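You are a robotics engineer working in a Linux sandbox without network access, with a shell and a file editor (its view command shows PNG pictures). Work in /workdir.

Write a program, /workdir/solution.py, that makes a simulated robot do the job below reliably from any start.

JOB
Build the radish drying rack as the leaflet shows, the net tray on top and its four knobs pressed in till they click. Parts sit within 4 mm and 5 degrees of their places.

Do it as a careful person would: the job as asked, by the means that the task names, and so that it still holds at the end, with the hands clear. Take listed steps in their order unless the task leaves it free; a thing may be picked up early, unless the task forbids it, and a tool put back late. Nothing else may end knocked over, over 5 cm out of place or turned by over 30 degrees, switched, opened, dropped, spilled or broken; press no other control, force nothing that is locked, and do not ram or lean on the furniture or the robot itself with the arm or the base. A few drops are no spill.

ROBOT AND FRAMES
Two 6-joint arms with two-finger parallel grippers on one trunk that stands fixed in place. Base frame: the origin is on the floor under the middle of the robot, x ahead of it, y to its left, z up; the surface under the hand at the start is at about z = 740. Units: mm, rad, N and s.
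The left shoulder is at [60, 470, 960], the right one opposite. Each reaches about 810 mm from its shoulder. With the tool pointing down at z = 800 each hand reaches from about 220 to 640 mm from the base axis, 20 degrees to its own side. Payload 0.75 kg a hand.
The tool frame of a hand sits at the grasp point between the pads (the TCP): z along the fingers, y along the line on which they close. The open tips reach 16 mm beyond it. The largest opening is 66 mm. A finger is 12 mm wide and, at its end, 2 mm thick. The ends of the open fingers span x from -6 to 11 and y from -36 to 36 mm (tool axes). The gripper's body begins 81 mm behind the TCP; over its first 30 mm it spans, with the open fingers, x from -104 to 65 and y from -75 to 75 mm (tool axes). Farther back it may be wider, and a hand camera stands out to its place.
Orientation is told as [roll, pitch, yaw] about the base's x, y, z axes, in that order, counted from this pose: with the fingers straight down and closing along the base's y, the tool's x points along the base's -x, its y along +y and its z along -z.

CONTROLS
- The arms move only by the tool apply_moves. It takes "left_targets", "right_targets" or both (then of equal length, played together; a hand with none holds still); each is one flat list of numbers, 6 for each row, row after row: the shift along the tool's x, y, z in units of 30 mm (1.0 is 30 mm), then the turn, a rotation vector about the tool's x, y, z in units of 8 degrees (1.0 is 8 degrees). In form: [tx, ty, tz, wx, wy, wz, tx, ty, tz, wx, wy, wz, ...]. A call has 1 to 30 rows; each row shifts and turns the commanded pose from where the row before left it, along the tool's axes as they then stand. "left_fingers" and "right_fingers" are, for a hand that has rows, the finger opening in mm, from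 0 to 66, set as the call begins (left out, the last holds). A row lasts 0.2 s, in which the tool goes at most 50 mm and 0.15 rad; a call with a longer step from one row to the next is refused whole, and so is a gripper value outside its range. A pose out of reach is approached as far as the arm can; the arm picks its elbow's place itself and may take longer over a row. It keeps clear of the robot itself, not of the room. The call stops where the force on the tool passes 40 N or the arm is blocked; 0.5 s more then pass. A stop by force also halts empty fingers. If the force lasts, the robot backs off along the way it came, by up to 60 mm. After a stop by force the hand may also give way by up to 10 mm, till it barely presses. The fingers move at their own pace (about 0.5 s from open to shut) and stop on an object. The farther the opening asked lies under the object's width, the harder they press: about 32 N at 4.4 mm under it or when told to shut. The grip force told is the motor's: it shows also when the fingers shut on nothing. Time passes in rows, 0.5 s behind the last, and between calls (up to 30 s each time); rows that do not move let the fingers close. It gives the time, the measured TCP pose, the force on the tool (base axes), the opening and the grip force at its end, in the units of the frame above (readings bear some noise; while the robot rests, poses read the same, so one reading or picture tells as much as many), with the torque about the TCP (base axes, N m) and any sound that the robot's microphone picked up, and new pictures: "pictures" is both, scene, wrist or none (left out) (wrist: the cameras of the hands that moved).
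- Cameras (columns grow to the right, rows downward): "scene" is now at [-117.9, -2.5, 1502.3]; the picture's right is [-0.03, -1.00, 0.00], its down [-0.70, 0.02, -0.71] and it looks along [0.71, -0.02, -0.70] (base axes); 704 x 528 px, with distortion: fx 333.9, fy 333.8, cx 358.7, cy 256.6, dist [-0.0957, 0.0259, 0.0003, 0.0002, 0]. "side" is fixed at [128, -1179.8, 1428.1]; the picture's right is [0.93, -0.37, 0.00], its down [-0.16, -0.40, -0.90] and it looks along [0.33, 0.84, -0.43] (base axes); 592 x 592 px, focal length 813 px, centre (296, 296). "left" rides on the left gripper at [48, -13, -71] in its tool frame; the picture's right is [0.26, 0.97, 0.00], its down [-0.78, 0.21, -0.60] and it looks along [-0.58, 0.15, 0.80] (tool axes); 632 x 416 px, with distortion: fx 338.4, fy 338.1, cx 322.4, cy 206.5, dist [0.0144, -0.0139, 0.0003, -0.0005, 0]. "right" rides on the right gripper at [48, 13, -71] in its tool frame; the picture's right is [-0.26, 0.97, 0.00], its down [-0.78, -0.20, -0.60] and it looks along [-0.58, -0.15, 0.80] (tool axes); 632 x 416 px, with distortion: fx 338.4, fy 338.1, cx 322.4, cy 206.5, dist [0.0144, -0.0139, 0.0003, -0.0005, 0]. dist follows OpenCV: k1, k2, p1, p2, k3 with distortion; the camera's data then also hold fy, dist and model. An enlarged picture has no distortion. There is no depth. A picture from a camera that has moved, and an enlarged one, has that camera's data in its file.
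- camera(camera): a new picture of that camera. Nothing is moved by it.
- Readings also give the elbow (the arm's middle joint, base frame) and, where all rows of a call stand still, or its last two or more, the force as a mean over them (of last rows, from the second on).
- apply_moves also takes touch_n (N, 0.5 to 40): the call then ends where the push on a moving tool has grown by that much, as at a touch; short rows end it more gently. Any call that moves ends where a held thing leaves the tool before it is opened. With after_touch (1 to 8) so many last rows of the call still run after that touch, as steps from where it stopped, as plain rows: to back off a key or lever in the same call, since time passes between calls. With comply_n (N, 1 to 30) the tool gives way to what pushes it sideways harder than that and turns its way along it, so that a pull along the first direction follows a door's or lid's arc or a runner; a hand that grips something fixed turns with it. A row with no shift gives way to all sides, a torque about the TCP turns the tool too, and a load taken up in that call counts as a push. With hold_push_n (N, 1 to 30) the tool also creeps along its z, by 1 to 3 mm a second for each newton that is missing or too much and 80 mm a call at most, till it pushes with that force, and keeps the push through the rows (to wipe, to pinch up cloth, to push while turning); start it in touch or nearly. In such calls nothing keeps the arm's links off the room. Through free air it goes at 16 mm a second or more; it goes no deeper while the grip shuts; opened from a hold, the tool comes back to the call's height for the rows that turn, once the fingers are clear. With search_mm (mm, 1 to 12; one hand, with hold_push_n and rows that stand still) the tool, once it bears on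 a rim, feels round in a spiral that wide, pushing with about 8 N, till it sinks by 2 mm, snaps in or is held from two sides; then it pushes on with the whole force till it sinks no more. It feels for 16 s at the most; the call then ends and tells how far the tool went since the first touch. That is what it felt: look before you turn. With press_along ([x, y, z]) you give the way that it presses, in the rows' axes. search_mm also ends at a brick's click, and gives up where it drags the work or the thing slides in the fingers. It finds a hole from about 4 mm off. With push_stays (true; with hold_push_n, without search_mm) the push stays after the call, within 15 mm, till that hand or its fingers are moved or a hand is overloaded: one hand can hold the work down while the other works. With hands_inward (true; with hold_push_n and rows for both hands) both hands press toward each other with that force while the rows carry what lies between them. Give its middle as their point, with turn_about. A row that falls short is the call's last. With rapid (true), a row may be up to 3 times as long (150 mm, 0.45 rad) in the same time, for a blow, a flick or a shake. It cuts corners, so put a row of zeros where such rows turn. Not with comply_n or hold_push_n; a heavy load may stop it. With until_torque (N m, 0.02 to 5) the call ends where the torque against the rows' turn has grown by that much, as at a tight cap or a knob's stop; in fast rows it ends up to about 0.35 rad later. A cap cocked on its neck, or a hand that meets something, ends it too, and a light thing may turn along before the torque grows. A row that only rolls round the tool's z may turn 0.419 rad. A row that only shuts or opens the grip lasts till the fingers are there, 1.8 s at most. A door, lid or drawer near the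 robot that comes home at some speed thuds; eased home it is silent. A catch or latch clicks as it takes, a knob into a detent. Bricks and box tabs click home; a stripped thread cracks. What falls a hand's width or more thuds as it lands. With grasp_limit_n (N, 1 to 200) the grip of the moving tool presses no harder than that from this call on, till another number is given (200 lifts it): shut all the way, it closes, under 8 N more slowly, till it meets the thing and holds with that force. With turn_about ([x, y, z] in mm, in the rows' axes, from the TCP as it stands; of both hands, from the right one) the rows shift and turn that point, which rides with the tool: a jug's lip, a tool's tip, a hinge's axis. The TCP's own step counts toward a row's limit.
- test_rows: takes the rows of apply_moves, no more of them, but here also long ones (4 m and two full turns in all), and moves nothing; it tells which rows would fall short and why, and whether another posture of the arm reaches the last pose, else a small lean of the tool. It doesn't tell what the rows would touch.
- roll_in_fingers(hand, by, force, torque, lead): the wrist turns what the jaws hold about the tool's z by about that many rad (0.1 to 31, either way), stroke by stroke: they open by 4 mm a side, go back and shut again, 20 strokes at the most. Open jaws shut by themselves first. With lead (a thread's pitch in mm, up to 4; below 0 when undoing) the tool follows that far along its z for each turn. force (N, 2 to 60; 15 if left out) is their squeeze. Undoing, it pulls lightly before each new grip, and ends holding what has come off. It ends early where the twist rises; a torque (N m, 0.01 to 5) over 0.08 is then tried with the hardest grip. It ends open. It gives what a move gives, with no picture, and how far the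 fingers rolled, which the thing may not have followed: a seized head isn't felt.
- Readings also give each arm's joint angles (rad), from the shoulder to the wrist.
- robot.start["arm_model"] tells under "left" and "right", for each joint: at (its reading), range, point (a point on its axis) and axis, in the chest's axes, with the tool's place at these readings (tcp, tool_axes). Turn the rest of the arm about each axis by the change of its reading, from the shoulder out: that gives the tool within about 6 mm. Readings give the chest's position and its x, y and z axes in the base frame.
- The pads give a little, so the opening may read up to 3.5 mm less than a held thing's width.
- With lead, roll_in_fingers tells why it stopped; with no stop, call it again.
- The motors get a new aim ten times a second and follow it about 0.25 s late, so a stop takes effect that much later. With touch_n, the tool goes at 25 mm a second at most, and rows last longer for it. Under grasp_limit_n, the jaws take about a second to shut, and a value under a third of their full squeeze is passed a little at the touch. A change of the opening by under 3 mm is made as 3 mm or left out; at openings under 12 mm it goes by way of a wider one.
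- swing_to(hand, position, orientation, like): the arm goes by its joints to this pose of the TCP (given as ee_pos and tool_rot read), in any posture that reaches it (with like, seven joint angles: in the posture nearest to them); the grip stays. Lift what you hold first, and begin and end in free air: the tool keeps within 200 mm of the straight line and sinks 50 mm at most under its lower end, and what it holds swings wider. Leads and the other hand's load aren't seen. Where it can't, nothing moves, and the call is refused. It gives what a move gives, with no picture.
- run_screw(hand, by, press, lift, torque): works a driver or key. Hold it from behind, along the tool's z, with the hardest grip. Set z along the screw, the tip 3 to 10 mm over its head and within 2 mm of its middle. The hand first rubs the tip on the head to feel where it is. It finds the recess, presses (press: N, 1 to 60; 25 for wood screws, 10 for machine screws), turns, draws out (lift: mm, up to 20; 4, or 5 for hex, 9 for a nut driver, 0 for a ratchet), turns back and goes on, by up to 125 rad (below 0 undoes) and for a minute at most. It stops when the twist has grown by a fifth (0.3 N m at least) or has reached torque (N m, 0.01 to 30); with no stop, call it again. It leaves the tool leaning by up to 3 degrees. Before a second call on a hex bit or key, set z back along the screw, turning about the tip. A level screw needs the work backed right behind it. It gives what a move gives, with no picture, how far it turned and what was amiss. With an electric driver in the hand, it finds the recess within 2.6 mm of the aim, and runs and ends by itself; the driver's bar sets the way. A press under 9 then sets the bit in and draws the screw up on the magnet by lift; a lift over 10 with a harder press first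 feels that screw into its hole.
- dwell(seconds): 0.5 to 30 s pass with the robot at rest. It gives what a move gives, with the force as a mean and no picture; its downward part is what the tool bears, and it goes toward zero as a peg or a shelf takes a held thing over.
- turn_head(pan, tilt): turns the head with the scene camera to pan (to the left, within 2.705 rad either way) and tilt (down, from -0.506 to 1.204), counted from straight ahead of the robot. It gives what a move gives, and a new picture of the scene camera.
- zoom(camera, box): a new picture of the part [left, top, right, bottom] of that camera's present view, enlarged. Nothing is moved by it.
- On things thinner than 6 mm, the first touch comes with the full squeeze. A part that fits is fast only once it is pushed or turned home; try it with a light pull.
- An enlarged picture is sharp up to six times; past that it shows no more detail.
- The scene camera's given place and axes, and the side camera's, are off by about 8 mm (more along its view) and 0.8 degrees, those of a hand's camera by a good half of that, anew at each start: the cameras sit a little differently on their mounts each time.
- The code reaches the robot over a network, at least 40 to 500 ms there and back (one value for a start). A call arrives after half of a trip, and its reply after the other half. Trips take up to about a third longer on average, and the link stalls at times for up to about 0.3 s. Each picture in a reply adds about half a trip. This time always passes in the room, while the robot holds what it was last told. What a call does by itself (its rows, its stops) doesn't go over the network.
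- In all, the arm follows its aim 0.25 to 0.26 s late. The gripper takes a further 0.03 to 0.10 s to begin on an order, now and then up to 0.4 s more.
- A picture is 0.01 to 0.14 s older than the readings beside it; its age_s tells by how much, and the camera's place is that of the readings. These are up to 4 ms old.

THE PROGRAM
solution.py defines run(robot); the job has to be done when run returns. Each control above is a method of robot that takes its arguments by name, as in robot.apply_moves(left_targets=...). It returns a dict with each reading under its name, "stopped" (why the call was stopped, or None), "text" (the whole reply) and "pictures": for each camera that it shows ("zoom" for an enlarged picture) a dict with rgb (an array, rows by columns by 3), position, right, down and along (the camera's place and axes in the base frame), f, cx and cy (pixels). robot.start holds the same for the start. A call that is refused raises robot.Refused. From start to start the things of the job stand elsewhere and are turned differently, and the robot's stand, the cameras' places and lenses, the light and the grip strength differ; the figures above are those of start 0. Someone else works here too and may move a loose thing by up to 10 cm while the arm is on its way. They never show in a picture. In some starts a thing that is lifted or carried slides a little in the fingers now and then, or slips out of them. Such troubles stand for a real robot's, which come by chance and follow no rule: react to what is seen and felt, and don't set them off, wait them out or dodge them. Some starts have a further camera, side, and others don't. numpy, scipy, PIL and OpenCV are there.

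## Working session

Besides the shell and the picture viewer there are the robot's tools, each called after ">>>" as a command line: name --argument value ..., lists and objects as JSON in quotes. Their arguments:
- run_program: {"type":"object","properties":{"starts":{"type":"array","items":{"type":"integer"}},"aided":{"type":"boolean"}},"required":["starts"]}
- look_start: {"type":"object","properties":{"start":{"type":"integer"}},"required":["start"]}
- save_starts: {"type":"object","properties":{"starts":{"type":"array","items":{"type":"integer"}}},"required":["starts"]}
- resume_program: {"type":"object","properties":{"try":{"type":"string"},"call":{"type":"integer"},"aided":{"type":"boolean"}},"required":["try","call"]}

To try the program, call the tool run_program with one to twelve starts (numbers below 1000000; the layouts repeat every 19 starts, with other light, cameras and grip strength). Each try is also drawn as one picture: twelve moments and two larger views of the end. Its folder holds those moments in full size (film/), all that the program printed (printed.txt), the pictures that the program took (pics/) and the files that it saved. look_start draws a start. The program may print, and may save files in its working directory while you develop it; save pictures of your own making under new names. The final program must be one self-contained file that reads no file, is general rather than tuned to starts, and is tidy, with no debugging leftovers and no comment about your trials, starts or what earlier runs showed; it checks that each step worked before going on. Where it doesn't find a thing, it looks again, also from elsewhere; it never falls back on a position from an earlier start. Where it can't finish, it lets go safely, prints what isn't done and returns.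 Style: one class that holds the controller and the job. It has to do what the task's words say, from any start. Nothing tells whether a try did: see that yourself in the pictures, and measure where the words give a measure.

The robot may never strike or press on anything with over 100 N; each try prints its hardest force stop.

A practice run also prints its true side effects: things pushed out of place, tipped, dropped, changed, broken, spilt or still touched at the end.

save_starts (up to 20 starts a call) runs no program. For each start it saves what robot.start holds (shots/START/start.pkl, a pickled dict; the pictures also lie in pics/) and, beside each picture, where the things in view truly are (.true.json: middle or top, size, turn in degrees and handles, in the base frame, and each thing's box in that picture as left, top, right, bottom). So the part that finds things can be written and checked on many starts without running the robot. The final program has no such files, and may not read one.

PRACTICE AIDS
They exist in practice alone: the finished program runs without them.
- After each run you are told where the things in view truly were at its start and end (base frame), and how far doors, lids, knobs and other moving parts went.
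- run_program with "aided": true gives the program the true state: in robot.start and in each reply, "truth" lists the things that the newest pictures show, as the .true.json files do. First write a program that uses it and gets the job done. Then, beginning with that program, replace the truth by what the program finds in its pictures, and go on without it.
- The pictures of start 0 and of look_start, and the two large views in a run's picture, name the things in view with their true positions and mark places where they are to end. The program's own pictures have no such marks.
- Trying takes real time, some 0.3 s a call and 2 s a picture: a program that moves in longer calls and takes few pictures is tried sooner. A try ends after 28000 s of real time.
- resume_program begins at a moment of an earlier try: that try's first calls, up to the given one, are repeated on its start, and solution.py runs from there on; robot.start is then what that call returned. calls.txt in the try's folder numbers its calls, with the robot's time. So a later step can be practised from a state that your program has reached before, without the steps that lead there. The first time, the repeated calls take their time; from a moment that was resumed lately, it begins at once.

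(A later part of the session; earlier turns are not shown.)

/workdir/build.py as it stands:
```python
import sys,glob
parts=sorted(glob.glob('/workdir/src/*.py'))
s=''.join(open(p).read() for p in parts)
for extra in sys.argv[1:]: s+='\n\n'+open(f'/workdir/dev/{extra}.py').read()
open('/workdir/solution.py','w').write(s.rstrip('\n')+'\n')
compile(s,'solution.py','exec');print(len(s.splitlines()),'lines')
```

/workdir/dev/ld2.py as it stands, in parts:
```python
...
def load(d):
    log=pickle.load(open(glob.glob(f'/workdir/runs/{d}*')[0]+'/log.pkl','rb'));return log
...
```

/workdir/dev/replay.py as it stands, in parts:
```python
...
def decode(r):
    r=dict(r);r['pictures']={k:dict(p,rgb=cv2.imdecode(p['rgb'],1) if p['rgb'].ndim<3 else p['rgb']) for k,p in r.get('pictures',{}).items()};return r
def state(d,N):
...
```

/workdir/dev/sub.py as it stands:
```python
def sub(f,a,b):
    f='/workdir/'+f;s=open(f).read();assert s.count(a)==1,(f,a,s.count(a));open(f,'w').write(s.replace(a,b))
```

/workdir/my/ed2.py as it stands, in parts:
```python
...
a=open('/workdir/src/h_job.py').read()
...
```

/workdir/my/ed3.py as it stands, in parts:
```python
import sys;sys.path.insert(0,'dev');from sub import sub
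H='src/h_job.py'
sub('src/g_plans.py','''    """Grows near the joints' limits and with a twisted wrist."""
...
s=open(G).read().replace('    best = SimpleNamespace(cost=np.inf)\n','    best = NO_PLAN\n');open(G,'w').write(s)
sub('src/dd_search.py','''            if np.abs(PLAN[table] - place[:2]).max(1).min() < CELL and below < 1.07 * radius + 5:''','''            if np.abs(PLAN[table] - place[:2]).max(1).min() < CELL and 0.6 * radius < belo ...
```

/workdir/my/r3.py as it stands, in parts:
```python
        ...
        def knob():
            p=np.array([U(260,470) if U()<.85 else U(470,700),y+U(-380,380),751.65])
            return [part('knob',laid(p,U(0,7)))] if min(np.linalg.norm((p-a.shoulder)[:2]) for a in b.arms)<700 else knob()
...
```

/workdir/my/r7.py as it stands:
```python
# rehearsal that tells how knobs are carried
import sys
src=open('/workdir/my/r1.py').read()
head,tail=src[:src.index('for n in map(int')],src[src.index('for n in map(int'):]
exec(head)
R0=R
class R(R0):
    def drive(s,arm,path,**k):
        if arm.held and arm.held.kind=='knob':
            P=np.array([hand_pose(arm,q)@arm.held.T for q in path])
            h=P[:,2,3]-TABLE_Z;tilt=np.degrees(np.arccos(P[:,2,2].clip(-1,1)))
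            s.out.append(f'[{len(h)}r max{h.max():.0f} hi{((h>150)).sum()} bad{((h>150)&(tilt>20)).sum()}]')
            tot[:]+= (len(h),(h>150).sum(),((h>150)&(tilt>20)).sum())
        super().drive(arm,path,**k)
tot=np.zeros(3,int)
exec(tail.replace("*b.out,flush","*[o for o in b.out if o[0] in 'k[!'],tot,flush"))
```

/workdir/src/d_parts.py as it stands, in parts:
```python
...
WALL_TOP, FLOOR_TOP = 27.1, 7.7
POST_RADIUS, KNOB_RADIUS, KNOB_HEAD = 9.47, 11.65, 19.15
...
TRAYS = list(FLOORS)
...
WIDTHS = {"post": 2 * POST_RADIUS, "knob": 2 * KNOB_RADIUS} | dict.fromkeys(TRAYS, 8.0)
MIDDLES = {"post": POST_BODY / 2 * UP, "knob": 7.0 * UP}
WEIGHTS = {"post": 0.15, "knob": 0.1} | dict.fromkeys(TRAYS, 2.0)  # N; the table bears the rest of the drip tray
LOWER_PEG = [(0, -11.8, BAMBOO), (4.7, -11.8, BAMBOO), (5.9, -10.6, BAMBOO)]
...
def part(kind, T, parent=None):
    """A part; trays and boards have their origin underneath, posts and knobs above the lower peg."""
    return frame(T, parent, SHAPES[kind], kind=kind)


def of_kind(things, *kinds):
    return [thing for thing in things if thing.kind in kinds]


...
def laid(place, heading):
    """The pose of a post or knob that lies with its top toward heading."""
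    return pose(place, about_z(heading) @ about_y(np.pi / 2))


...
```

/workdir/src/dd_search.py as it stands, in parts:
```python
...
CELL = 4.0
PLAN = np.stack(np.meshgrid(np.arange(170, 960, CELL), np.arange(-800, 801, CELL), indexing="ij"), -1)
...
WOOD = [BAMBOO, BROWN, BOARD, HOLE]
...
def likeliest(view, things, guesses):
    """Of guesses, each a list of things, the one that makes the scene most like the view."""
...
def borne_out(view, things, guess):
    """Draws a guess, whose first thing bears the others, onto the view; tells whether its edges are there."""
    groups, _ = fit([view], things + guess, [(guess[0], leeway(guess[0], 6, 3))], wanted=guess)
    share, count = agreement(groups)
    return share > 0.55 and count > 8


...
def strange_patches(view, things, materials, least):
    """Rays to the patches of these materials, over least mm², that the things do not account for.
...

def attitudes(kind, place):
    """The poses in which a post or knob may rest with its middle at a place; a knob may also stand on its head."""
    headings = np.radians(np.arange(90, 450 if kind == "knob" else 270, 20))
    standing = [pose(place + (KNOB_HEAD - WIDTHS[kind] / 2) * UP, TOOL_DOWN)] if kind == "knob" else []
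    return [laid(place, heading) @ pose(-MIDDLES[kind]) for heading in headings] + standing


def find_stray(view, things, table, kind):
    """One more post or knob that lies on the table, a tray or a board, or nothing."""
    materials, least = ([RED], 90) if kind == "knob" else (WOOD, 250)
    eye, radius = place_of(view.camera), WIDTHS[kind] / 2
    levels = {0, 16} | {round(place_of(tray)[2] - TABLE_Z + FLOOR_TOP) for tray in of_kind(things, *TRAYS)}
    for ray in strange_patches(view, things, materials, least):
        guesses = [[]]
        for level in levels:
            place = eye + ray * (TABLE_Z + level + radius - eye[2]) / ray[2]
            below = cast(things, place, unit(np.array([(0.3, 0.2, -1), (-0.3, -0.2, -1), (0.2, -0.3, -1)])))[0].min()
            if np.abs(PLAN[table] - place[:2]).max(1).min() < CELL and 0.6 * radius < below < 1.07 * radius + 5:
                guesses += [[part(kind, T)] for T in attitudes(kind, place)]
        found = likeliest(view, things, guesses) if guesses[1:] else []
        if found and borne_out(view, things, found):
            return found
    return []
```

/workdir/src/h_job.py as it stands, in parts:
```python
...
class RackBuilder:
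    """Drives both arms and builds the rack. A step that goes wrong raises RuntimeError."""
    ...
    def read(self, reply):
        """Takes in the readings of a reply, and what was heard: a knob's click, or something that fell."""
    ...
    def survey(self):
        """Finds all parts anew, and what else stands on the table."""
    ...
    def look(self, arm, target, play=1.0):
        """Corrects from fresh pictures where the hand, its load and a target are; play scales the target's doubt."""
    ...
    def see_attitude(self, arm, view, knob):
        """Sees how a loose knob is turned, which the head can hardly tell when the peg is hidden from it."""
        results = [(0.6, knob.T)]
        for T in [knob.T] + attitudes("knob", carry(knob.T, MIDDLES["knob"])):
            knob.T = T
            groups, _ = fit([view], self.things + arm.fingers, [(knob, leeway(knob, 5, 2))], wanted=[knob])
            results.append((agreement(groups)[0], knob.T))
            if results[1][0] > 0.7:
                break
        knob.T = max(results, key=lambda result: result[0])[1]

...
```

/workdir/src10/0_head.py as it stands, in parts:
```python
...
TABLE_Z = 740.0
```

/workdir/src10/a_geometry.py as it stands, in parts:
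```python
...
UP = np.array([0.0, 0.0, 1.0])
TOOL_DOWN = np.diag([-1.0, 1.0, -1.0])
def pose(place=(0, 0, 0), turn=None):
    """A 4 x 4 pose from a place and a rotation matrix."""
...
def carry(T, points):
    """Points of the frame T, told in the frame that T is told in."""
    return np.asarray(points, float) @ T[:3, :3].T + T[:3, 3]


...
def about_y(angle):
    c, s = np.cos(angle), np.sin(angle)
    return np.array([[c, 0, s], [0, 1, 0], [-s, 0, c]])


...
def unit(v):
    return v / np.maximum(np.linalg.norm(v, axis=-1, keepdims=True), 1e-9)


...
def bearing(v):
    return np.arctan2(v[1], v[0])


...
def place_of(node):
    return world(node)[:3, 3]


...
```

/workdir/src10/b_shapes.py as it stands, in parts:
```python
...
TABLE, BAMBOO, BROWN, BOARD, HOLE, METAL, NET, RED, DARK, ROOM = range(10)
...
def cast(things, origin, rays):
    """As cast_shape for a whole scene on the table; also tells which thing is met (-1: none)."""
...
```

```bash
cd /workdir && cat > my/t2.py <<'EOF'
# logged looks at loose knobs, redone with the present code (survey before it, then the look)
import sys;sys.path.insert(0,'/workdir/dev')
import lib,replay
from lib import *
d=sys.argv[1];D=glob.glob(f'/workdir/runs/{d}*')[0];log=pickle.load(open(D+'/log.pkl','rb'))
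st=replay.state(d,int(sys.argv[2]))
for N in map(int,sys.argv[3:]):
    M=N
    while log[M][0]!='turn_head': M-=1
    class Fake:
        start=log[0][2];n=M-1
        def __getattr__(s,name):
            def g(**k):
                Fake.n+=1;assert log[Fake.n][0]==name,(Fake.n,name,log[Fake.n][0]);return replay.decode(log[Fake.n][2])
            return g
    b=RackBuilder(Fake());b.__dict__.update(pickle.loads(pickle.dumps(st)));b.park=lambda *a:0;b.search_closely=lambda:0;b.survey();Fake.n=N-1
    arm=[a for a in b.arms if a.name in log[N][2]['pictures']][0];arm.slack=np.eye(4);b.read(log[N-1][2])
    k=min(of_kind(b.things,'knob'),key=lambda t:np.linalg.norm(place_of(t)-carry(arm.hand.T,45*UP)));A=k.T;t0=time.time()
    try: b.look(arm,k);r='ok'
    except RuntimeError as e: r=e
    print(N,r,f'{time.time()-t0:.1f}s',A[:3,3],round(np.degrees(bearing(A[:3,2]))),'->',k.T[:3,3],round(np.degrees(bearing(k.T[:3,2]))),k.T[2,2].round(1))
    print('   truth',[(t['centre'],(t['yaw']+360)%360-180,t['tilt']) for t in log[N][2]['truth'] if 'knob' in t['name'] and np.linalg.norm(t['centre']-A[:3,3])<40])
EOF
python my/t2.py 090_start154 47 54 78 96 & python my/t2.py 090_start157 48 55 127 150 265; wait
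```

```text
54 ok 0.1s [411.  245.  751.6] 151 -> [411.6 244.7 751.7] 152 0.0
   truth [([407.0, 244.0, 752.0], 153.0, 90)]
78 ok 0.1s [387.7 167.2 751.6] -24 -> [388.3 166.4 751.6] -22 0.0
   truth [([392.0, 162.0, 752.0], -22.0, 90)]
96 ok 0.1s [387.6 167.2 751.6] -24 -> [388.5 166.5 751.6] -23 0.0
   truth [([392.0, 162.0, 752.0], -22.0, 90)]
55 ok 0.1s [375.  -36.3 751.6] -129 -> [375.8 -37.6 751.7] -127 0.0
   truth [([375.0, -34.0, 752.0], -126.0, 90)]
127 the knob is not where it was 1.4s [307.4 -56.5 751.6] 48 -> [305.9 -57.7 751.6] 53 0.0
   truth [([313.0, -48.0, 752.0], 155.0, 64), ([290.0, -85.0, 752.0], 118.0, 90)]
150 the knob is not where it was 1.5s [307.4 -56.6 751.6] 48 -> [305.8 -57.5 751.6] 53 0.0
   truth [([313.0, -48.0, 752.0], 155.0, 64), ([290.0, -85.0, 752.0], 118.0, 90)]
265 ok 1.4s [307.3 -56.5 751.6] 48 -> [305.4 -57.6 751.6] 52 0.0
   truth [([313.0, -48.0, 752.0], 155.0, 64), ([290.0, -85.0, 752.0], 118.0, 90)]
```

```bash
cd /workdir && python - <<'EOF'
import cv2,numpy as np
a=cv2.imread('runs/090_start157/fit_0127_knob.jpg');b=cv2.imread('runs/090_start157/fit_0265_knob.jpg')
cv2.imwrite('my/v.png',np.hstack([a[:400,250:750],b[:400,250:750]]))
EOF
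sed -n '/^\[265/,/^\[299/p' runs/090_start157/dbg.txt | cut -c1-150 | head -12; grep -n "def knob_shape" -A8 src/d_parts.py; grep -n "def laid" -A5 src/*.py;  grep -n "def resting_poses" -A12 src/*.py
```

```text
[265 767s]   look l knob rel -2.1 -1.1 0.4 moved -1.9 -1.1 -0.0 a=0.50/98 all=0.50/98 
[265 767s]     neighbour knob -0.0 0.9 0.3 -3.4 -0.0 0.0
[266 768s]     square n=1 off -0.7 -0.2 -0.0
[269 771s]     settle z=19.9 n=1 off 0.0 0.4 -0.6 F 1.5 -1.5 -0.6
[270 774s]   grip 23.2
[273 778s]     lift n=3 -1.0 0.7 29.2 F 0.1 -2.9 -1.5
[274 778s]   look l   hold 7.1 0.7 -3.0 -0.2 -1.4 -0.3 a=0.52/130 w=23.2 tilt 91 t91 z782 
[277 787s] HEARD thud
[297 845s] survey {'knob': 1} net tray 462,-422,0; slatted tray 542,447,0; drip tray 559,34,0; board 441,241,0; board 457,-179,0; knob 288,-95,12; kno
[299 852s]   look r knob rel 1.3 -1.8 -0.1 moved 1.2 -1.4 -0.0 a=0.93/82 all=0.93/82 
35:def knob_shape():
36-    head = [(5.9, 0), (10.9, 0), (KNOB_RADIUS, 3.6), (KNOB_RADIUS, 14.15), (9.05, KNOB_HEAD), (0, KNOB_HEAD)]
37-    return shape(lathe(LOWER_PEG + [(r, z, RED) for r, z in head]))
38-
39-
40-def board_shape():
41-    holes = [band for x, _, z in HOLES for band in lathe([(6.43, z + 0.05, HOLE), (0, z + 0.05, HOLE)], x)]
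42-    return shape(holes, [block((-142, 142), (-20, 20), (0, 16), BOARD)])
43-
src/d_parts.py:101:def laid(place, heading):
src/d_parts.py-102-    """The pose of a post or knob that lies with its top toward heading."""
src/d_parts.py-103-    return pose(place, about_z(heading) @ about_y(np.pi / 2))
src/d_parts.py-104-
src/d_parts.py-105-
src/d_parts.py-106-def resting_poses(kind, spot):
src/d_parts.py:106:def resting_poses(kind, spot):
src/d_parts.py-107-    """Poses in which a part lies at a spot on the table."""
src/d_parts.py-108-    if kind in TRAYS:
src/d_parts.py-109-        return [pose(spot, about_z(turn)) for turn in np.radians((90, 45, 135, 0))]
src/d_parts.py-110-    return [laid(spot + WIDTHS[kind] / 2 * UP, heading) for heading in np.radians((180, 90, -90, 0))]
src/d_parts.py-111-
src/d_parts.py-112-
src/d_parts.py-113-def set_down(kind, T):
src/d_parts.py-114-    """The pose T, raised or lowered till the part touches the table."""
src/d_parts.py-115-    return shifted(T, (TABLE_Z - carry(T, SKINS[kind])[:, 2].min()) * UP)
src/d_parts.py-116-
src/d_parts.py-117-
src/d_parts.py-118-def top_tray(things, base):
```

View /workdir/my/v.png

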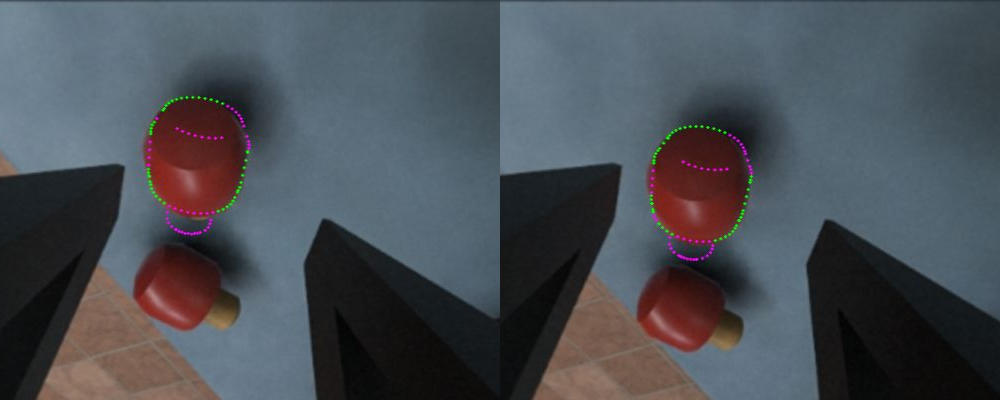

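```bash
cd /workdir && python - <<'EOF'
import sys
sys.path.insert(0,'dev')
from sub import sub
sub('src/h_job.py','''        """Sees how a loose knob is turned, which the head can hardly tell when the peg is hidden from it."""
        results = [(0.6, knob.T)]
        for T in [knob.T] + attitudes("knob", carry(knob.T, MIDDLES["knob"])):
''','''        """Sees what the head can hardly tell: where a loose knob's peg points, and whether it rests on it."""
        results, level = [(0.6, knob.T)], attitudes("knob", carry(knob.T, MIDDLES["knob"]))
        for T in [knob.T] + level + [T @ ON_PEG for T in level[:-1]]:
''')
sub('src/d_parts.py','''WEIGHTS = {''','''ON_PEG = pose((1.8, 0, 0.7), about_y(-0.44))  # takes a knob from lying level to resting on its rim and its peg
WEIGHTS = {''')
EOF
sed -i "s/^    k=min(of_kind(b.things,'knob').*/&;print([place_of(t).round() for t in of_kind(b.things,'knob')],carry(arm.hand.T,45*UP))/" my/t2.py
python my/t2.py 090_start154 47 78 96 & python my/t2.py 090_start157 48 55 127 150 265; wait
```

```text
[array([ 311., -128.,  752.]), array([333., 107., 752.]), array([388., 167., 752.])] [333.42 186.48 763.42]
78 ok 0.1s [387.66 167.2  751.65] -24 -> [388.3  166.41 751.65] -22 0.0
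   truth [([392.0, 162.0, 752.0], -22.0, 90)]
[array([ 311., -128.,  752.]), array([332., 108., 752.]), array([388., 167., 752.])] [332.78 185.57 763.07]
96 ok 0.2s [387.65 167.2  751.65] -24 -> [388.49 166.49 751.65] -23 0.0
   truth [([392.0, 162.0, 752.0], -22.0, 90)]
[array([288., -95., 752.]), array([375., -36., 752.]), array([331., 131., 752.]), array([365.,  60., 752.])] [371.89 -41.15 764.54]
55 ok 0.1s [374.99 -36.33 751.65] -129 -> [375.75 -37.6  751.65] -127 0.0
   truth [([375.0, -34.0, 752.0], -126.0, 90)]
[array([288., -95., 752.]), array([307., -57., 752.]), array([337., 137., 752.])] [316.58 -52.56 761.13]
127 ok 2.4s [307.37 -56.54 751.65] 48 -> [307.75 -55.91 752.51] 59 0.4
   truth [([313.0, -48.0, 752.0], 155.0, 64), ([290.0, -85.0, 752.0], 118.0, 90)]
[array([288., -95., 752.]), array([307., -57., 752.]), array([337., 137., 752.])] [316.05 -51.13 759.94]
150 ok 2.5s [307.42 -56.56 751.65] 48 -> [307.8  -56.22 751.8 ] 61 0.4
   truth [([313.0, -48.0, 752.0], 155.0, 64), ([290.0, -85.0, 752.0], 118.0, 90)]
[array([288., -95., 752.]), array([307., -57., 752.]), array([337., 137., 752.])] [317.77 -47.72 756.54]
265 ok 2.5s [307.3  -56.5  751.65] 48 -> [307.64 -55.52 752.61] 58 0.4
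   truth [([313.0, -48.0, 752.0], 155.0, 64), ([290.0, -85.0, 752.0], 118.0, 90)]
```

```bash
cd /workdir && cat >> my/t2.py <<'EOF'
    if d.endswith('154'):
        print([(t['centre'],t['yaw'],t['tilt']) for t in log[N][2]['truth'] if 'knob' in t['name']])
        k=part('knob',arm.hand.T@pose(45*UP));k.T=laid(np.array([338,185,751.6]),bearing(arm.hand.T[:,0])+np.pi*0);b.things.append(k);arm.slack=np.eye(4);b.read(log[N-1][2]);Fake.n=N-1;A=k.T
        try: b.look(arm,k);r='ok'
        except RuntimeError as e: r=e
        print(N,r,A[:3,3],round(np.degrees(bearing(A[:3,2]))),'->',k.T[:3,3],round(np.degrees(bearing(k.T[:3,2]))),k.T[2,2].round(1))
EOF
python my/t2.py 090_start154 47 78; python - <<'EOF'
import glob,pickle,collections
c=collections.Counter()
for f in sorted(glob.glob('/workdir/runs/0[6-9]*/log.pkl')):
    try: log=pickle.load(open(f,'rb'))
    except Exception: continue
    seen=set()
    for e in log:
        if e[0]=='turn_head':
            for t in e[2].get('truth') or []:
                if 'knob' in t['name'] and t['centre'][2]<760 and t['centre'][2]>700 and t.get('tilt') not in (89,90,91): seen.add((t['centre'][0]//5,t['centre'][1]//5,t['tilt']))
    if seen: print(f.split('/')[-2],seen)
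EOF
```

```text
[array([ 311., -128.,  752.]), array([333., 107., 752.]), array([388., 167., 752.])] [333.42 186.48 763.42]
78 ok 0.1s [387.66 167.2  751.65] -24 -> [388.3  166.41 751.65] -22 0.0
   truth [([392.0, 162.0, 752.0], -22.0, 90)]
[([392.0, 162.0, 752.0], 158.0, 90), ([316.0, -134.0, 752.0], 140.0, 90), ([335.0, 184.0, 752.0], 21.0, 64), ([336.0, 101.0, 752.0], 123.0, 90)]
78 ok [338.  185.  751.6] 150 -> [337.68 184.22 750.96] 133 0.4
090_start154 {(67.0, 36.0, 64)}
090_start157 {(62.0, -10.0, 64), (65.0, 41.0, 180)}
```

```bash
cd /workdir && python - <<'EOF'
import re
s=open('src/dd_search.py').read()
s=s[:s.index('def attitudes(')]+'''def attitudes(kind, place):
    """The poses in which a post or knob may rest with its middle at a place: the usual ones, and the rare ones."""
    headings = np.radians(np.arange(90, 450 if kind == "knob" else 270, 20))
    level = [laid(place, heading) @ pose(-MIDDLES[kind]) for heading in headings]
    if kind == "post":
        return level, []
    return level + [pose(place + (KNOB_HEAD - KNOB_RADIUS) * UP, TOOL_DOWN)], [T @ ON_PEG for T in level]


def find_stray(view, things, table, kind):
    """One more post or knob that lies on the table, a tray or a board, or nothing."""
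    materials, least = ([RED], 90) if kind == "knob" else (WOOD, 250)
    eye, radius = place_of(view.camera), WIDTHS[kind] / 2
    levels = {0, 16} | {round(place_of(tray)[2] - TABLE_Z + FLOOR_TOP) for tray in of_kind(things, *TRAYS)}
    for ray in strange_patches(view, things, materials, least):
        usual, rare = [], []
        for level in levels:
            place = eye + ray * (TABLE_Z + level + radius - eye[2]) / ray[2]
            below = cast(things, place, unit(np.array([(0.3, 0.2, -1), (-0.3, -0.2, -1), (0.2, -0.3, -1)])))[0].min()
            if np.abs(PLAN[table] - place[:2]).max(1).min() < CELL and 0.6 * radius < below < 1.07 * radius + 5:
                for guesses, poses in zip((usual, rare), attitudes(kind, place)):
                    guesses += [[part(kind, T)] for T in poses]
        for guesses in filter(None, (usual, rare)):
            found = likeliest(view, things, [[]] + guesses)
            if found and borne_out(view, things, found):
                return found
    return []


'''
open('src/dd_search.py','w').write(s)
import sys
sys.path.insert(0,'dev')
from sub import sub
sub('src/h_job.py','''        results, level = [(0.6, knob.T)], attitudes("knob", carry(knob.T, MIDDLES["knob"]))
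        for T in [knob.T] + level + [T @ ON_PEG for T in level[:-1]]:
''','''        results = [(0.6, knob.T)]
        for T in itertools.chain([knob.T], *attitudes("knob", carry(knob.T, MIDDLES["knob"]))):
''')
EOF
python my/t2.py 090_start154 47 78 | cut -c1-200 & python my/t2.py 090_start157 48 55 127 | cut -c1-200; wait; diff <(cat src10/*.py) <(cat src/*.py) | grep -c '^[<>]'
```

```text
[array([338., 185., 749.]), array([ 311., -128.,  752.]), array([333., 107., 752.]), array([388., 167., 752.])] [333.42 186.48 763.42]
78 ok 0.1s [337.89 184.77 749.36] 134 -> [337.68 184.23 750.95] 133 0.4
   truth [([335.0, 184.0, 752.0], -159.0, 64)]
[([392.0, 162.0, 752.0], 158.0, 90), ([316.0, -134.0, 752.0], 140.0, 90), ([335.0, 184.0, 752.0], 21.0, 64), ([336.0, 101.0, 752.0], 123.0, 90)]
78 ok [338.  185.  751.6] 150 -> [338.06 184.15 749.96] 135 0.4
[array([288., -95., 752.]), array([375., -36., 752.]), array([331., 131., 752.]), array([365.,  60., 752.])] [371.89 -41.15 764.54]
55 ok 0.1s [374.99 -36.33 751.65] -129 -> [375.75 -37.6  751.65] -127 0.0
   truth [([375.0, -34.0, 752.0], -126.0, 90)]
[array([288., -95., 752.]), array([307., -57., 752.]), array([337., 137., 752.])] [316.58 -52.56 761.13]
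127 ok 2.1s [307.37 -56.54 751.65] 48 -> [307.75 -55.91 752.51] 59 0.4
   truth [([313.0, -48.0, 752.0], 155.0, 64), ([290.0, -85.0, 752.0], 118.0, 90)]
72
```

```bash
cd /workdir && python my/r7.py 13 2 | cut -c1-400 && python build.py dbg w
```

```text
The rack is built and its four knobs have clicked.
13 57s 2193 k@350,240:L1.2 [34r max42 hi0 bad0] k@370,160:L1.3 [31r max42 hi0 bad0] k:L3.2 [52r max122 hi0 bad0] [19r max279 hi17 bad0] k:L3.0 [51r max94 hi0 bad0] [18r max254 hi14 bad0] k:L3.8 [40r max144 hi0 bad0] [35r max318 hi34 bad0] k:R3.0 [32r max145 hi0 bad0] [17r max265 hi17 bad0] [329  82   0]
The rack is built and its four knobs have clicked.
2 36s 2390 k@310,120:L1.2 [32r max42 hi0 bad0] k@430,-600:R1.2 [48r max122 hi0 bad0] k:L2.8 [44r max144 hi0 bad0] [15r max265 hi15 bad0] k:L2.8 [50r max119 hi0 bad0] [23r max280 hi20 bad0] k:R2.7 [39r max144 hi0 bad0] [19r max265 hi19 bad0] k@450,380:L1.5 [55r max82 hi0 bad0] k:L3.0 [69r max325 hi61 bad46] [723 197  46]
2354 lines
```

>>> run_program --starts '[165,167,172,173,174,175]' --aided true

```text
start 165: the program ran to its end; ended at 1473 s after 744 calls; force stops 0; side effects: none; picture: runs/091_start165/film.png
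truly, at the start (base frame, mm): drip tray middle [587.0, 186.0, 756.0], turned 71.0 degrees; slatted tray middle [509.0, 619.0, 756.0], turned 51.0 degrees; net tray middle [499.0, -183.0, 756.0], turned 110.0 degrees; bamboo post middle [407.0, 413.0, 785.0], turned -88.0 degrees; bamboo post middle [427.0, -1.0, 785.0], turned -90.0 degrees; bamboo post middle [455.0, 414.0, 785.0], turned -88.0 degrees; bamboo post middle [475.0, -1.0, 785.0], turned -90.0 degrees; bamboo post middle [503.0, 416.0, 785.0], turned -88.0 degrees; bamboo post middle [523.0, 0.0, 785.0], turned -90.0 degrees; bamboo post middle [551.0, 417.0, 785.0], turned -88.0 degrees; bamboo post middle [571.0, 0.0, 785.0], turned -90.0 degrees; corner knob middle [350.0, 77.0, 752.0], turned -30.0 degrees; corner knob middle [329.0, -95.0, 752.0], turned -7.0 degrees; corner knob middle [406.0, 137.0, 752.0], turned 145.0 degrees; corner knob middle [327.0, 282.0, 752.0], turned 155.0 degrees; peg board middle [431.0, 413.0, 748.0], turned -88.0 degrees
truly, at the end (base frame, mm): drip tray middle [429.0, 186.0, 756.0], turned 90.0 degrees; slatted tray middle [429.0, 186.0, 846.0], turned -90.0 degrees; net tray middle [429.0, 186.0, 936.0], turned 90.0 degrees; bamboo post middle [497.0, 296.0, 801.0], turned -105.0 degrees; bamboo post middle [497.0, 76.0, 801.0], turned -104.0 degrees; bamboo post middle [360.0, 296.0, 801.0], turned -105.0 degrees; bamboo post middle [361.0, 76.0, 801.0], turned -119.0 degrees; bamboo post middle [496.0, 296.0, 891.0], turned -105.0 degrees; bamboo post middle [497.0, 76.0, 891.0], turned -73.0 degrees; bamboo post middle [360.0, 296.0, 891.0], turned -105.0 degrees; bamboo post middle [361.0, 76.0, 891.0], turned -74.0 degrees; corner knob middle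 [361.0, 76.0, 957.0], turned -43.0 degrees; corner knob middle [360.0, 296.0, 957.0], turned 74.0 degrees; corner knob middle [497.0, 76.0, 957.0], turned -146.0 degrees; corner knob middle [496.0, 296.0, 957.0], turned 103.0 degrees; peg board middle [429.0, 414.0, 748.0], turned -88.0 degrees
The rack is built and its four knobs have clicked.
745 calls 1472s cpu 222

start 167: the program ran to its end; ended at 1272 s after 762 calls; force stops 0; side effects: none; picture: runs/091_start167/film.png
truly, at the start (base frame, mm): drip tray middle [558.0, -129.0, 756.0], turned -179.0 degrees; slatted tray middle [537.0, 290.0, 756.0], turned 34.0 degrees; net tray middle [525.0, -495.0, 756.0], turned 141.0 degrees; bamboo post middle [489.0, 88.0, 785.0], turned -85.0 degrees; bamboo post middle [404.0, -269.0, 785.0], turned -94.0 degrees; bamboo post middle [537.0, 93.0, 785.0], turned -85.0 degrees; bamboo post middle [452.0, -273.0, 785.0], turned -94.0 degrees; bamboo post middle [584.0, 97.0, 785.0], turned -85.0 degrees; bamboo post middle [500.0, -276.0, 785.0], turned -94.0 degrees; bamboo post middle [632.0, 101.0, 785.0], turned -85.0 degrees; bamboo post middle [548.0, -279.0, 785.0], turned -94.0 degrees; corner knob middle [363.0, -80.0, 752.0], turned -37.0 degrees; corner knob middle [397.0, -133.0, 752.0], turned -94.0 degrees; corner knob middle [331.0, 20.0, 752.0], turned -68.0 degrees; corner knob middle [307.0, -41.0, 752.0], turned 90.0 degrees; peg board middle [428.0, -271.0, 748.0], turned -94.0 degrees
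truly, at the end (base frame, mm): drip tray middle [470.0, -88.0, 756.0], turned 106.0 degrees; slatted tray middle [470.0, -88.0, 846.0], turned -74.0 degrees; net tray middle [470.0, -88.0, 936.0], turned -74.0 degrees; bamboo post middle [504.0, 36.0, 801.0], turned -103.0 degrees; bamboo post middle [566.0, -175.0, 801.0], turned -74.0 degrees; bamboo post middle [374.0, -2.0, 801.0], turned -104.0 degrees; bamboo post middle [436.0, -213.0, 801.0], turned -73.0 degrees; bamboo post middle [504.0, 37.0, 891.0], turned -90.0 degrees; bamboo post middle [566.0, -175.0, 891.0], turned -104.0 degrees; bamboo post middle [374.0, -2.0, 891.0], turned -119.0 degrees; bamboo post middle [436.0, -213.0, 891.0], turned -73.0 degrees; corner knob middle [374.0, -2.0, 957.0], turned -162.0 degrees; corner knob middle [566.0, -174.0, 957.0], turned -99.0 degrees; corner knob middle [504.0, 37.0, 957.0], turned 66.0 degrees; corner knob middle [436.0, -213.0, 957.0], turned -123.0 degrees
The rack is built and its four knobs have clicked.
763 calls 1271s cpu 212

start 172: the program ran to its end; ended at 1875 s after 957 calls; force stops 0; side effects: none; picture: runs/091_start172/film.png
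truly, at the start (base frame, mm): drip tray middle [592.0, -52.0, 756.0], turned 73.0 degrees; slatted tray middle [666.0, 328.0, 756.0], turned 61.0 degrees; net tray middle [526.0, -505.0, 756.0], turned -72.0 degrees; bamboo post middle [486.0, 127.0, 785.0], turned -90.0 degrees; bamboo post middle [486.0, -267.0, 785.0], turned -90.0 degrees; bamboo post middle [534.0, 127.0, 785.0], turned -90.0 degrees; bamboo post middle [534.0, -267.0, 785.0], turned -90.0 degrees; bamboo post middle [582.0, 127.0, 785.0], turned -90.0 degrees; bamboo post middle [582.0, -267.0, 785.0], turned -90.0 degrees; bamboo post middle [630.0, 127.0, 785.0], turned -90.0 degrees; bamboo post middle [630.0, -267.0, 785.0], turned -90.0 degrees; corner knob middle [365.0, -60.0, 752.0], turned -105.0 degrees; corner knob middle [461.0, -310.0, 752.0], turned 130.0 degrees; corner knob middle [443.0, 60.0, 752.0], turned -88.0 degrees; corner knob middle [426.0, -148.0, 752.0], turned 107.0 degrees; peg board middle [510.0, 127.0, 748.0], turned -90.0 degrees
truly, at the end (base frame, mm): drip tray middle [443.0, -40.0, 756.0], turned 90.0 degrees; slatted tray middle [442.0, -39.0, 846.0], turned 90.0 degrees; net tray middle [442.0, -40.0, 936.0], turned -90.0 degrees; bamboo post middle [511.0, 70.0, 801.0], turned -62.0 degrees; bamboo post middle [510.0, -150.0, 801.0], turned -90.0 degrees; bamboo post middle [375.0, 71.0, 801.0], turned -105.0 degrees; bamboo post middle [374.0, -149.0, 801.0], turned -71.0 degrees; bamboo post middle [511.0, 70.0, 891.0], turned -90.0 degrees; bamboo post middle [510.0, -150.0, 891.0], turned -90.0 degrees; bamboo post middle [375.0, 71.0, 891.0], turned -107.0 degrees; bamboo post middle [374.0, -149.0, 891.0], turned -60.0 degrees; corner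 knob middle [511.0, 70.0, 957.0], turned 103.0 degrees; corner knob middle [375.0, 71.0, 957.0], turned -177.0 degrees; corner knob middle [374.0, -149.0, 957.0], turned -113.0 degrees; corner knob middle [457.0, 371.0, 752.0], turned 177.0 degrees
Not done: knobs (a knob is out of reach).
958 calls 1874s cpu 614 | 58:the knob has slid in the left hand | 97:the left hand did not get hold of the knob | 698:the left hand did not get hold of the knob | 710:the left hand did not get hold of the knob | 833:a knob is out of reach | 839:a knob is out of reach | 843:a knob is out of reach | 847:a knob is out of reach | 925:a knob is out of reach | 929:a knob is out of reach | 933:a knob is out of reach | 937:a knob is out of reach | 941:a knob is out of reach | 945:a knob is out of reach | 949:a knob is out of reach | 953:a knob is out of reach | 957:a knob is out of reach

start 173: the program ran to its end; ended at 1255 s after 791 calls; force stops 0; side effects: none; picture: runs/091_start173/film.png
truly, at the start (base frame, mm): drip tray middle [487.0, -50.0, 756.0], turned -85.0 degrees; slatted tray middle [485.0, 442.0, 756.0], turned -134.0 degrees; net tray middle [515.0, -418.0, 756.0], turned 132.0 degrees; bamboo post middle [550.0, 144.0, 785.0], turned -81.0 degrees; bamboo post middle [463.0, -217.0, 785.0], turned -91.0 degrees; bamboo post middle [597.0, 151.0, 785.0], turned -81.0 degrees; bamboo post middle [511.0, -218.0, 785.0], turned -91.0 degrees; bamboo post middle [645.0, 159.0, 785.0], turned -81.0 degrees; bamboo post middle [559.0, -218.0, 785.0], turned -91.0 degrees; bamboo post middle [692.0, 166.0, 785.0], turned -81.0 degrees; bamboo post middle [607.0, -219.0, 785.0], turned -91.0 degrees; corner knob middle [392.0, 162.0,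 752.0], turned 158.0 degrees; corner knob middle [316.0, -134.0, 752.0], turned 140.0 degrees; corner knob middle [407.0, 244.0, 752.0], turned -27.0 degrees; corner knob middle [336.0, 101.0, 752.0], turned 123.0 degrees; peg board middle [574.0, 147.0, 748.0], turned -81.0 degrees
truly, at the end (base frame, mm): drip tray middle [453.0, -49.0, 756.0], turned -90.0 degrees; slatted tray middle [453.0, -49.0, 846.0], turned -90.0 degrees; net tray middle [453.0, -50.0, 936.0], turned -90.0 degrees; bamboo post middle [522.0, 60.0, 801.0], turned -105.0 degrees; bamboo post middle [520.0, -160.0, 801.0], turned -30.0 degrees; bamboo post middle [386.0, 61.0, 801.0], turned -120.0 degrees; bamboo post middle [384.0, -159.0, 801.0], turned -69.0 degrees; bamboo post middle [521.0, 60.0, 891.0], turned -105.0 degrees; bamboo post middle [520.0, -160.0, 891.0], turned -90.0 degrees; bamboo post middle [385.0, 61.0, 891.0], turned -164.0 degrees; bamboo post middle [384.0, -159.0, 891.0], turned -105.0 degrees; corner knob middle [384.0, -159.0, 957.0], turned 140.0 degrees; corner knob middle [520.0, -160.0, 957.0], turned -79.0 degrees; corner knob middle [385.0, 61.0, 957.0], turned 62.0 degrees; corner knob middle [521.0, 60.0, 957.0], turned 44.0 degrees
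The rack is built and its four knobs have clicked.
792 calls 1254s cpu 141

start 174: the program ran to its end; ended at 1426 s after 774 calls; force stops 0; side effects: none; picture: runs/091_start174/film.png
truly, at the start (base frame, mm): drip tray middle [469.0, 99.0, 756.0], turned 6.0 degrees; slatted tray middle [549.0, 465.0, 756.0], turned -86.0 degrees; net tray middle [492.0, -373.0, 756.0], turned 33.0 degrees; bamboo post middle [377.0, 260.0, 785.0], turned -101.0 degrees; bamboo post middle [468.0, -137.0, 785.0], turned -93.0 degrees; bamboo post middle [424.0, 251.0, 785.0], turned -101.0 degrees; bamboo post middle [516.0, -140.0, 785.0], turned -93.0 degrees; bamboo post middle [471.0, 241.0, 785.0], turned -101.0 degrees; bamboo post middle [564.0, -142.0, 785.0], turned -93.0 degrees; bamboo post middle [518.0, 232.0, 785.0], turned -101.0 degrees; bamboo post middle [612.0, -145.0, 785.0], turned -93.0 degrees; corner knob middle [367.0, -79.0, 752.0], turned -89.0 degrees; corner knob middle [288.0, -74.0, 752.0], turned -129.0 degrees; corner knob middle [690.0, 209.0, 752.0], turned -28.0 degrees; corner knob middle [514.0, -57.0, 752.0], turned -160.0 degrees; peg board middle [400.0, 255.0, 748.0], turned -101.0 degrees
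truly, at the end (base frame, mm): drip tray middle [506.0, 50.0, 756.0], turned -12.0 degrees; slatted tray middle [506.0, 50.0, 846.0], turned 168.0 degrees; net tray middle [507.0, 50.0, 936.0], turned -12.0 degrees; bamboo post middle [628.0, 93.0, 801.0], turned -146.0 degrees; bamboo post middle [599.0, -40.0, 801.0], turned -43.0 degrees; bamboo post middle [413.0, 140.0, 801.0], turned -73.0 degrees; bamboo post middle [384.0, 7.0, 801.0], turned -57.0 degrees; bamboo post middle [628.0, 93.0, 891.0], turned -73.0 degrees; bamboo post middle [599.0, -40.0, 891.0], turned -42.0 degrees; bamboo post middle [413.0, 140.0, 891.0], turned -117.0 degrees; bamboo post middle [385.0, 7.0, 891.0], turned -73.0 degrees; corner knob middle [385.0, 7.0, 957.0], turned -103.0 degrees; corner knob middle [629.0, 93.0, 957.0], turned 110.0 degrees; corner knob middle [414.0, 140.0, 957.0], turned 78.0 degrees; corner knob middle [600.0, -40.0, 957.0], turned -70.0 degrees
The rack is built and its four knobs have clicked.
775 calls 1424s cpu 187

start 175: the program ran to its end; ended at 1357 s after 780 calls; force stops 0; side effects: none; picture: runs/091_start175/film.png
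truly, at the start (base frame, mm): drip tray middle [512.0, -11.0, 756.0], turned 163.0 degrees; slatted tray middle [552.0, 510.0, 756.0], turned 90.0 degrees; net tray middle [522.0, -398.0, 756.0], turned 90.0 degrees; bamboo post middle [498.0, 272.0, 785.0], turned -92.0 degrees; bamboo post middle [528.0, -178.0, 785.0], turned -95.0 degrees; bamboo post middle [546.0, 270.0, 785.0], turned -92.0 degrees; bamboo post middle [576.0, -182.0, 785.0], turned -95.0 degrees; bamboo post middle [594.0, 268.0, 785.0], turned -92.0 degrees; bamboo post middle [624.0, -186.0, 785.0], turned -95.0 degrees; bamboo post middle [642.0, 267.0, 785.0], turned -92.0 degrees; bamboo post middle [672.0, -190.0, 785.0], turned -95.0 degrees; corner knob middle [414.0, 180.0, 752.0], turned -51.0 degrees; corner knob middle [383.0, -283.0, 752.0], turned 149.0 degrees; corner knob middle [658.0, 146.0, 752.0], turned -154.0 degrees; corner knob middle [334.0, -58.0, 752.0], turned -57.0 degrees; peg board middle [552.0, -180.0, 748.0], turned -95.0 degrees
truly, at the end (base frame, mm): drip tray middle [454.0, 25.0, 756.0], turned 93.0 degrees; slatted tray middle [454.0, 25.0, 846.0], turned 93.0 degrees; net tray middle [453.0, 25.0, 936.0], turned 93.0 degrees; bamboo post middle [517.0, 138.0, 801.0], turned -74.0 degrees; bamboo post middle [527.0, -82.0, 801.0], turned -73.0 degrees; bamboo post middle [381.0, 132.0, 801.0], turned -117.0 degrees; bamboo post middle [391.0, -88.0, 801.0], turned -76.0 degrees; bamboo post middle [516.0, 138.0, 891.0], turned -117.0 degrees; bamboo post middle [527.0, -82.0, 891.0], turned -71.0 degrees; bamboo post middle [380.0, 132.0, 891.0], turned -118.0 degrees; bamboo post middle [391.0, -88.0, 891.0], turned -72.0 degrees; corner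 knob middle [391.0, -88.0, 957.0], turned 137.0 degrees; corner knob middle [526.0, -82.0, 957.0], turned -96.0 degrees; corner knob middle [516.0, 138.0, 957.0], turned 104.0 degrees; corner knob middle [380.0, 132.0, 957.0], turned -116.0 degrees
The rack is built and its four knobs have clicked.
781 calls 1356s cpu 425 | 78:the knob is not where it was
```

```bash
cd /workdir && grep -E "MOVE knob|!!!|HEARD|survey|PUT BACK|grip|BASE|site" runs/091_start172/dbg.txt | awk -F'[][ ]' '$2<130 || $2>680' | cut -c1-260
```

```text
[10 15s] survey {} net tray 525,-499,0; slatted tray 663,336,0; drip tray 591,-45,0; board 509,-261,0; board 508,134,0; knob 362,-58,12; knob 442,62,12; knob 423,-138,12; knob 457,-301,12 built 1
[46 142s] survey {} net tray 525,-499,0; slatted tray 663,336,0; drip tray 591,-45,0; board 509,-261,-0; board 508,134,0; knob 362,-57,12; knob 442,62,12; knob 423,-138,12; knob 457,-301,12 built 1
[46 142s] MOVE knob 362.4 -57.5 751.6 -> 410.0 280.0 751.6 left cost 2.0 tilt-in-hand 78
[54 189s]   grip 23.0
[58 194s] !!! the knob has slid in the left hand < look<look<move<move<lay_aside<clear_site<advance
[65 213s] survey {} net tray 525,-499,0; slatted tray 663,336,-0; drip tray 591,-45,0; board 509,-261,-0; board 508,134,-0; knob 442,62,12; knob 423,-138,12; knob 457,-301,12 built 1
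[65 213s] PUT BACK knob
[87 271s] survey {} net tray 525,-499,0; slatted tray 663,336,-0; drip tray 591,-45,0; board 509,-261,-0; board 508,134,0; knob 453,501,12; knob 442,62,12; knob 423,-138,12; knob 457,-301,12 built 1
[87 271s] MOVE knob 441.7 61.9 751.6 -> 410.0 280.0 751.6 left cost 1.7 tilt-in-hand 90
[95 321s]   grip 25.2
[97 324s] !!! the left hand did not get hold of the knob < seize<seize<move<move<lay_aside<clear_site<advance
[103 333s] survey {} net tray 525,-499,0; slatted tray 663,336,0; drip tray 591,-45,0; board 509,-261,-0; board 508,134,0; knob 453,501,12; knob 446,64,12; knob 423,-138,12; knob 457,-301,12 built 1
[103 333s] MOVE knob 446.2 63.5 751.6 -> 410.0 280.0 751.6 left cost 1.8 tilt-in-hand 90
[111 380s]   grip 22.6
[681 1262s]   grip 0.0
[685 1266s] HEARD snap
[690 1273s] MOVE knob 412.2 291.2 751.7 -> 372.8 76.0 955.4 left cost 2.8 tilt-in-hand 90
[696 1289s]   grip 30.0
[698 1293s] !!! the left hand did not get hold of the knob < seize<seize<move<move<fill_corner<advance<advance
[703 1299s] survey {} drip tray 441,-33,0; board 508,-261,0; board 510,140,0; knob 412,296,12; knob 453,374,12; knob 457,-301,12 built 12
[703 1299s] MOVE knob 452.9 373.5 751.6 -> 373.1 76.5 954.3 left cost 2.9 tilt-in-hand 78
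[708 1321s]   grip 33.1
[710 1325s] !!! the left hand did not get hold of the knob < seize<seize<move<move<fill_corner<advance<advance
[715 1332s] survey {} drip tray 441,-33,0; board 508,-261,0; board 510,140,0; knob 412,296,12; knob 454,374,12; knob 457,-301,12 built 12
[715 1332s] MOVE knob 457.3 -300.8 751.6 -> 373.1 76.5 954.3 right cost 4.3 tilt-in-hand 65
[724 1354s]   grip 23.3
[749 1392s]   grip 23.3
[773 1432s]   grip 0.0
[779 1439s] HEARD snap
[783 1445s] MOVE knob 412.0 296.3 751.7 -> 371.6 -140.4 954.3 left cost 3.1 tilt-in-hand 78
[789 1458s]   grip 23.0
[824 1524s]   grip 0.0
[829 1529s] HEARD snap
[833 1534s] !!! a knob is out of reach < fill_corner<advance<advance
[839 1553s] survey {} drip tray 441,-33,0; board 508,-261,0; board 510,141,0; knob 454,374,12 built 14
[839 1553s] !!! a knob is out of reach < fill_corner<advance<advance
[843 1571s] survey {} drip tray 441,-33,0; board 508,-261,0; board 510,140,0; knob 454,374,12 built 14
[843 1571s] !!! a knob is out of reach < fill_corner<advance<advance
[847 1589s] survey {} drip tray 441,-33,0; board 508,-261,0; board 510,141,0; knob 454,374,12 built 14
[847 1589s] !!! a knob is out of reach < fill_corner<advance<advance
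[851 1606s] survey {} drip tray 441,-33,0; board 508,-261,0; board 510,141,0; knob 454,374,12 built 14
[859 1636s]   grip 7.2
[886 1676s] survey {} net tray 470,-480,-0; drip tray 441,-33,0; board 509,-261,-0; board 510,141,0; knob 454,374,12 built 10
[892 1694s]   grip 7.4
[925 1740s] survey {} drip tray 441,-33,0; board 508,-261,0; board 510,140,-0; knob 454,374,12 built 14
[925 1740s] !!! a knob is out of reach < fill_corner<advance<advance
[929 1756s] survey {} drip tray 441,-33,0; board 508,-261,0; board 510,140,-0; knob 454,374,12 built 14
[929 1756s] !!! a knob is out of reach < fill_corner<advance<advance
[933 1773s] survey {} drip tray 441,-33,0; board 508,-261,0; board 510,140,-0; knob 454,374,12 built 14
[933 1773s] !!! a knob is out of reach < fill_corner<advance<advance
[937 1790s] survey {} drip tray 441,-33,0; board 508,-261,0; board 510,140,-0; knob 454,374,12 built 14
[937 1790s] !!! a knob is out of reach < fill_corner<advance<advance
[941 1807s] survey {} drip tray 441,-33,0; board 508,-261,0; board 510,140,-0; knob 454,374,12 built 14
[941 1807s] !!! a knob is out of reach < fill_corner<advance<advance
[945 1824s] survey {} drip tray 441,-33,0; board 508,-261,0; board 510,140,-0; knob 454,374,12 built 14
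[945 1824s] !!! a knob is out of reach < fill_corner<advance<advance
[949 1841s] survey {} drip tray 441,-33,0; board 508,-261,0; board 510,140,-0; knob 454,374,12 built 14
[949 1841s] !!! a knob is out of reach < fill_corner<advance<advance
[953 1858s] survey {} drip tray 441,-33,0; board 508,-261,0; board 510,140,-0; knob 454,374,12 built 14
[953 1858s] !!! a knob is out of reach < fill_corner<advance<advance
[957 1874s] survey {} drip tray 441,-33,0; board 508,-261,0; board 510,140,-0; knob 454,374,12 built 14
[957 1874s] !!! a knob is out of reach < fill_corner<advance<advance
```

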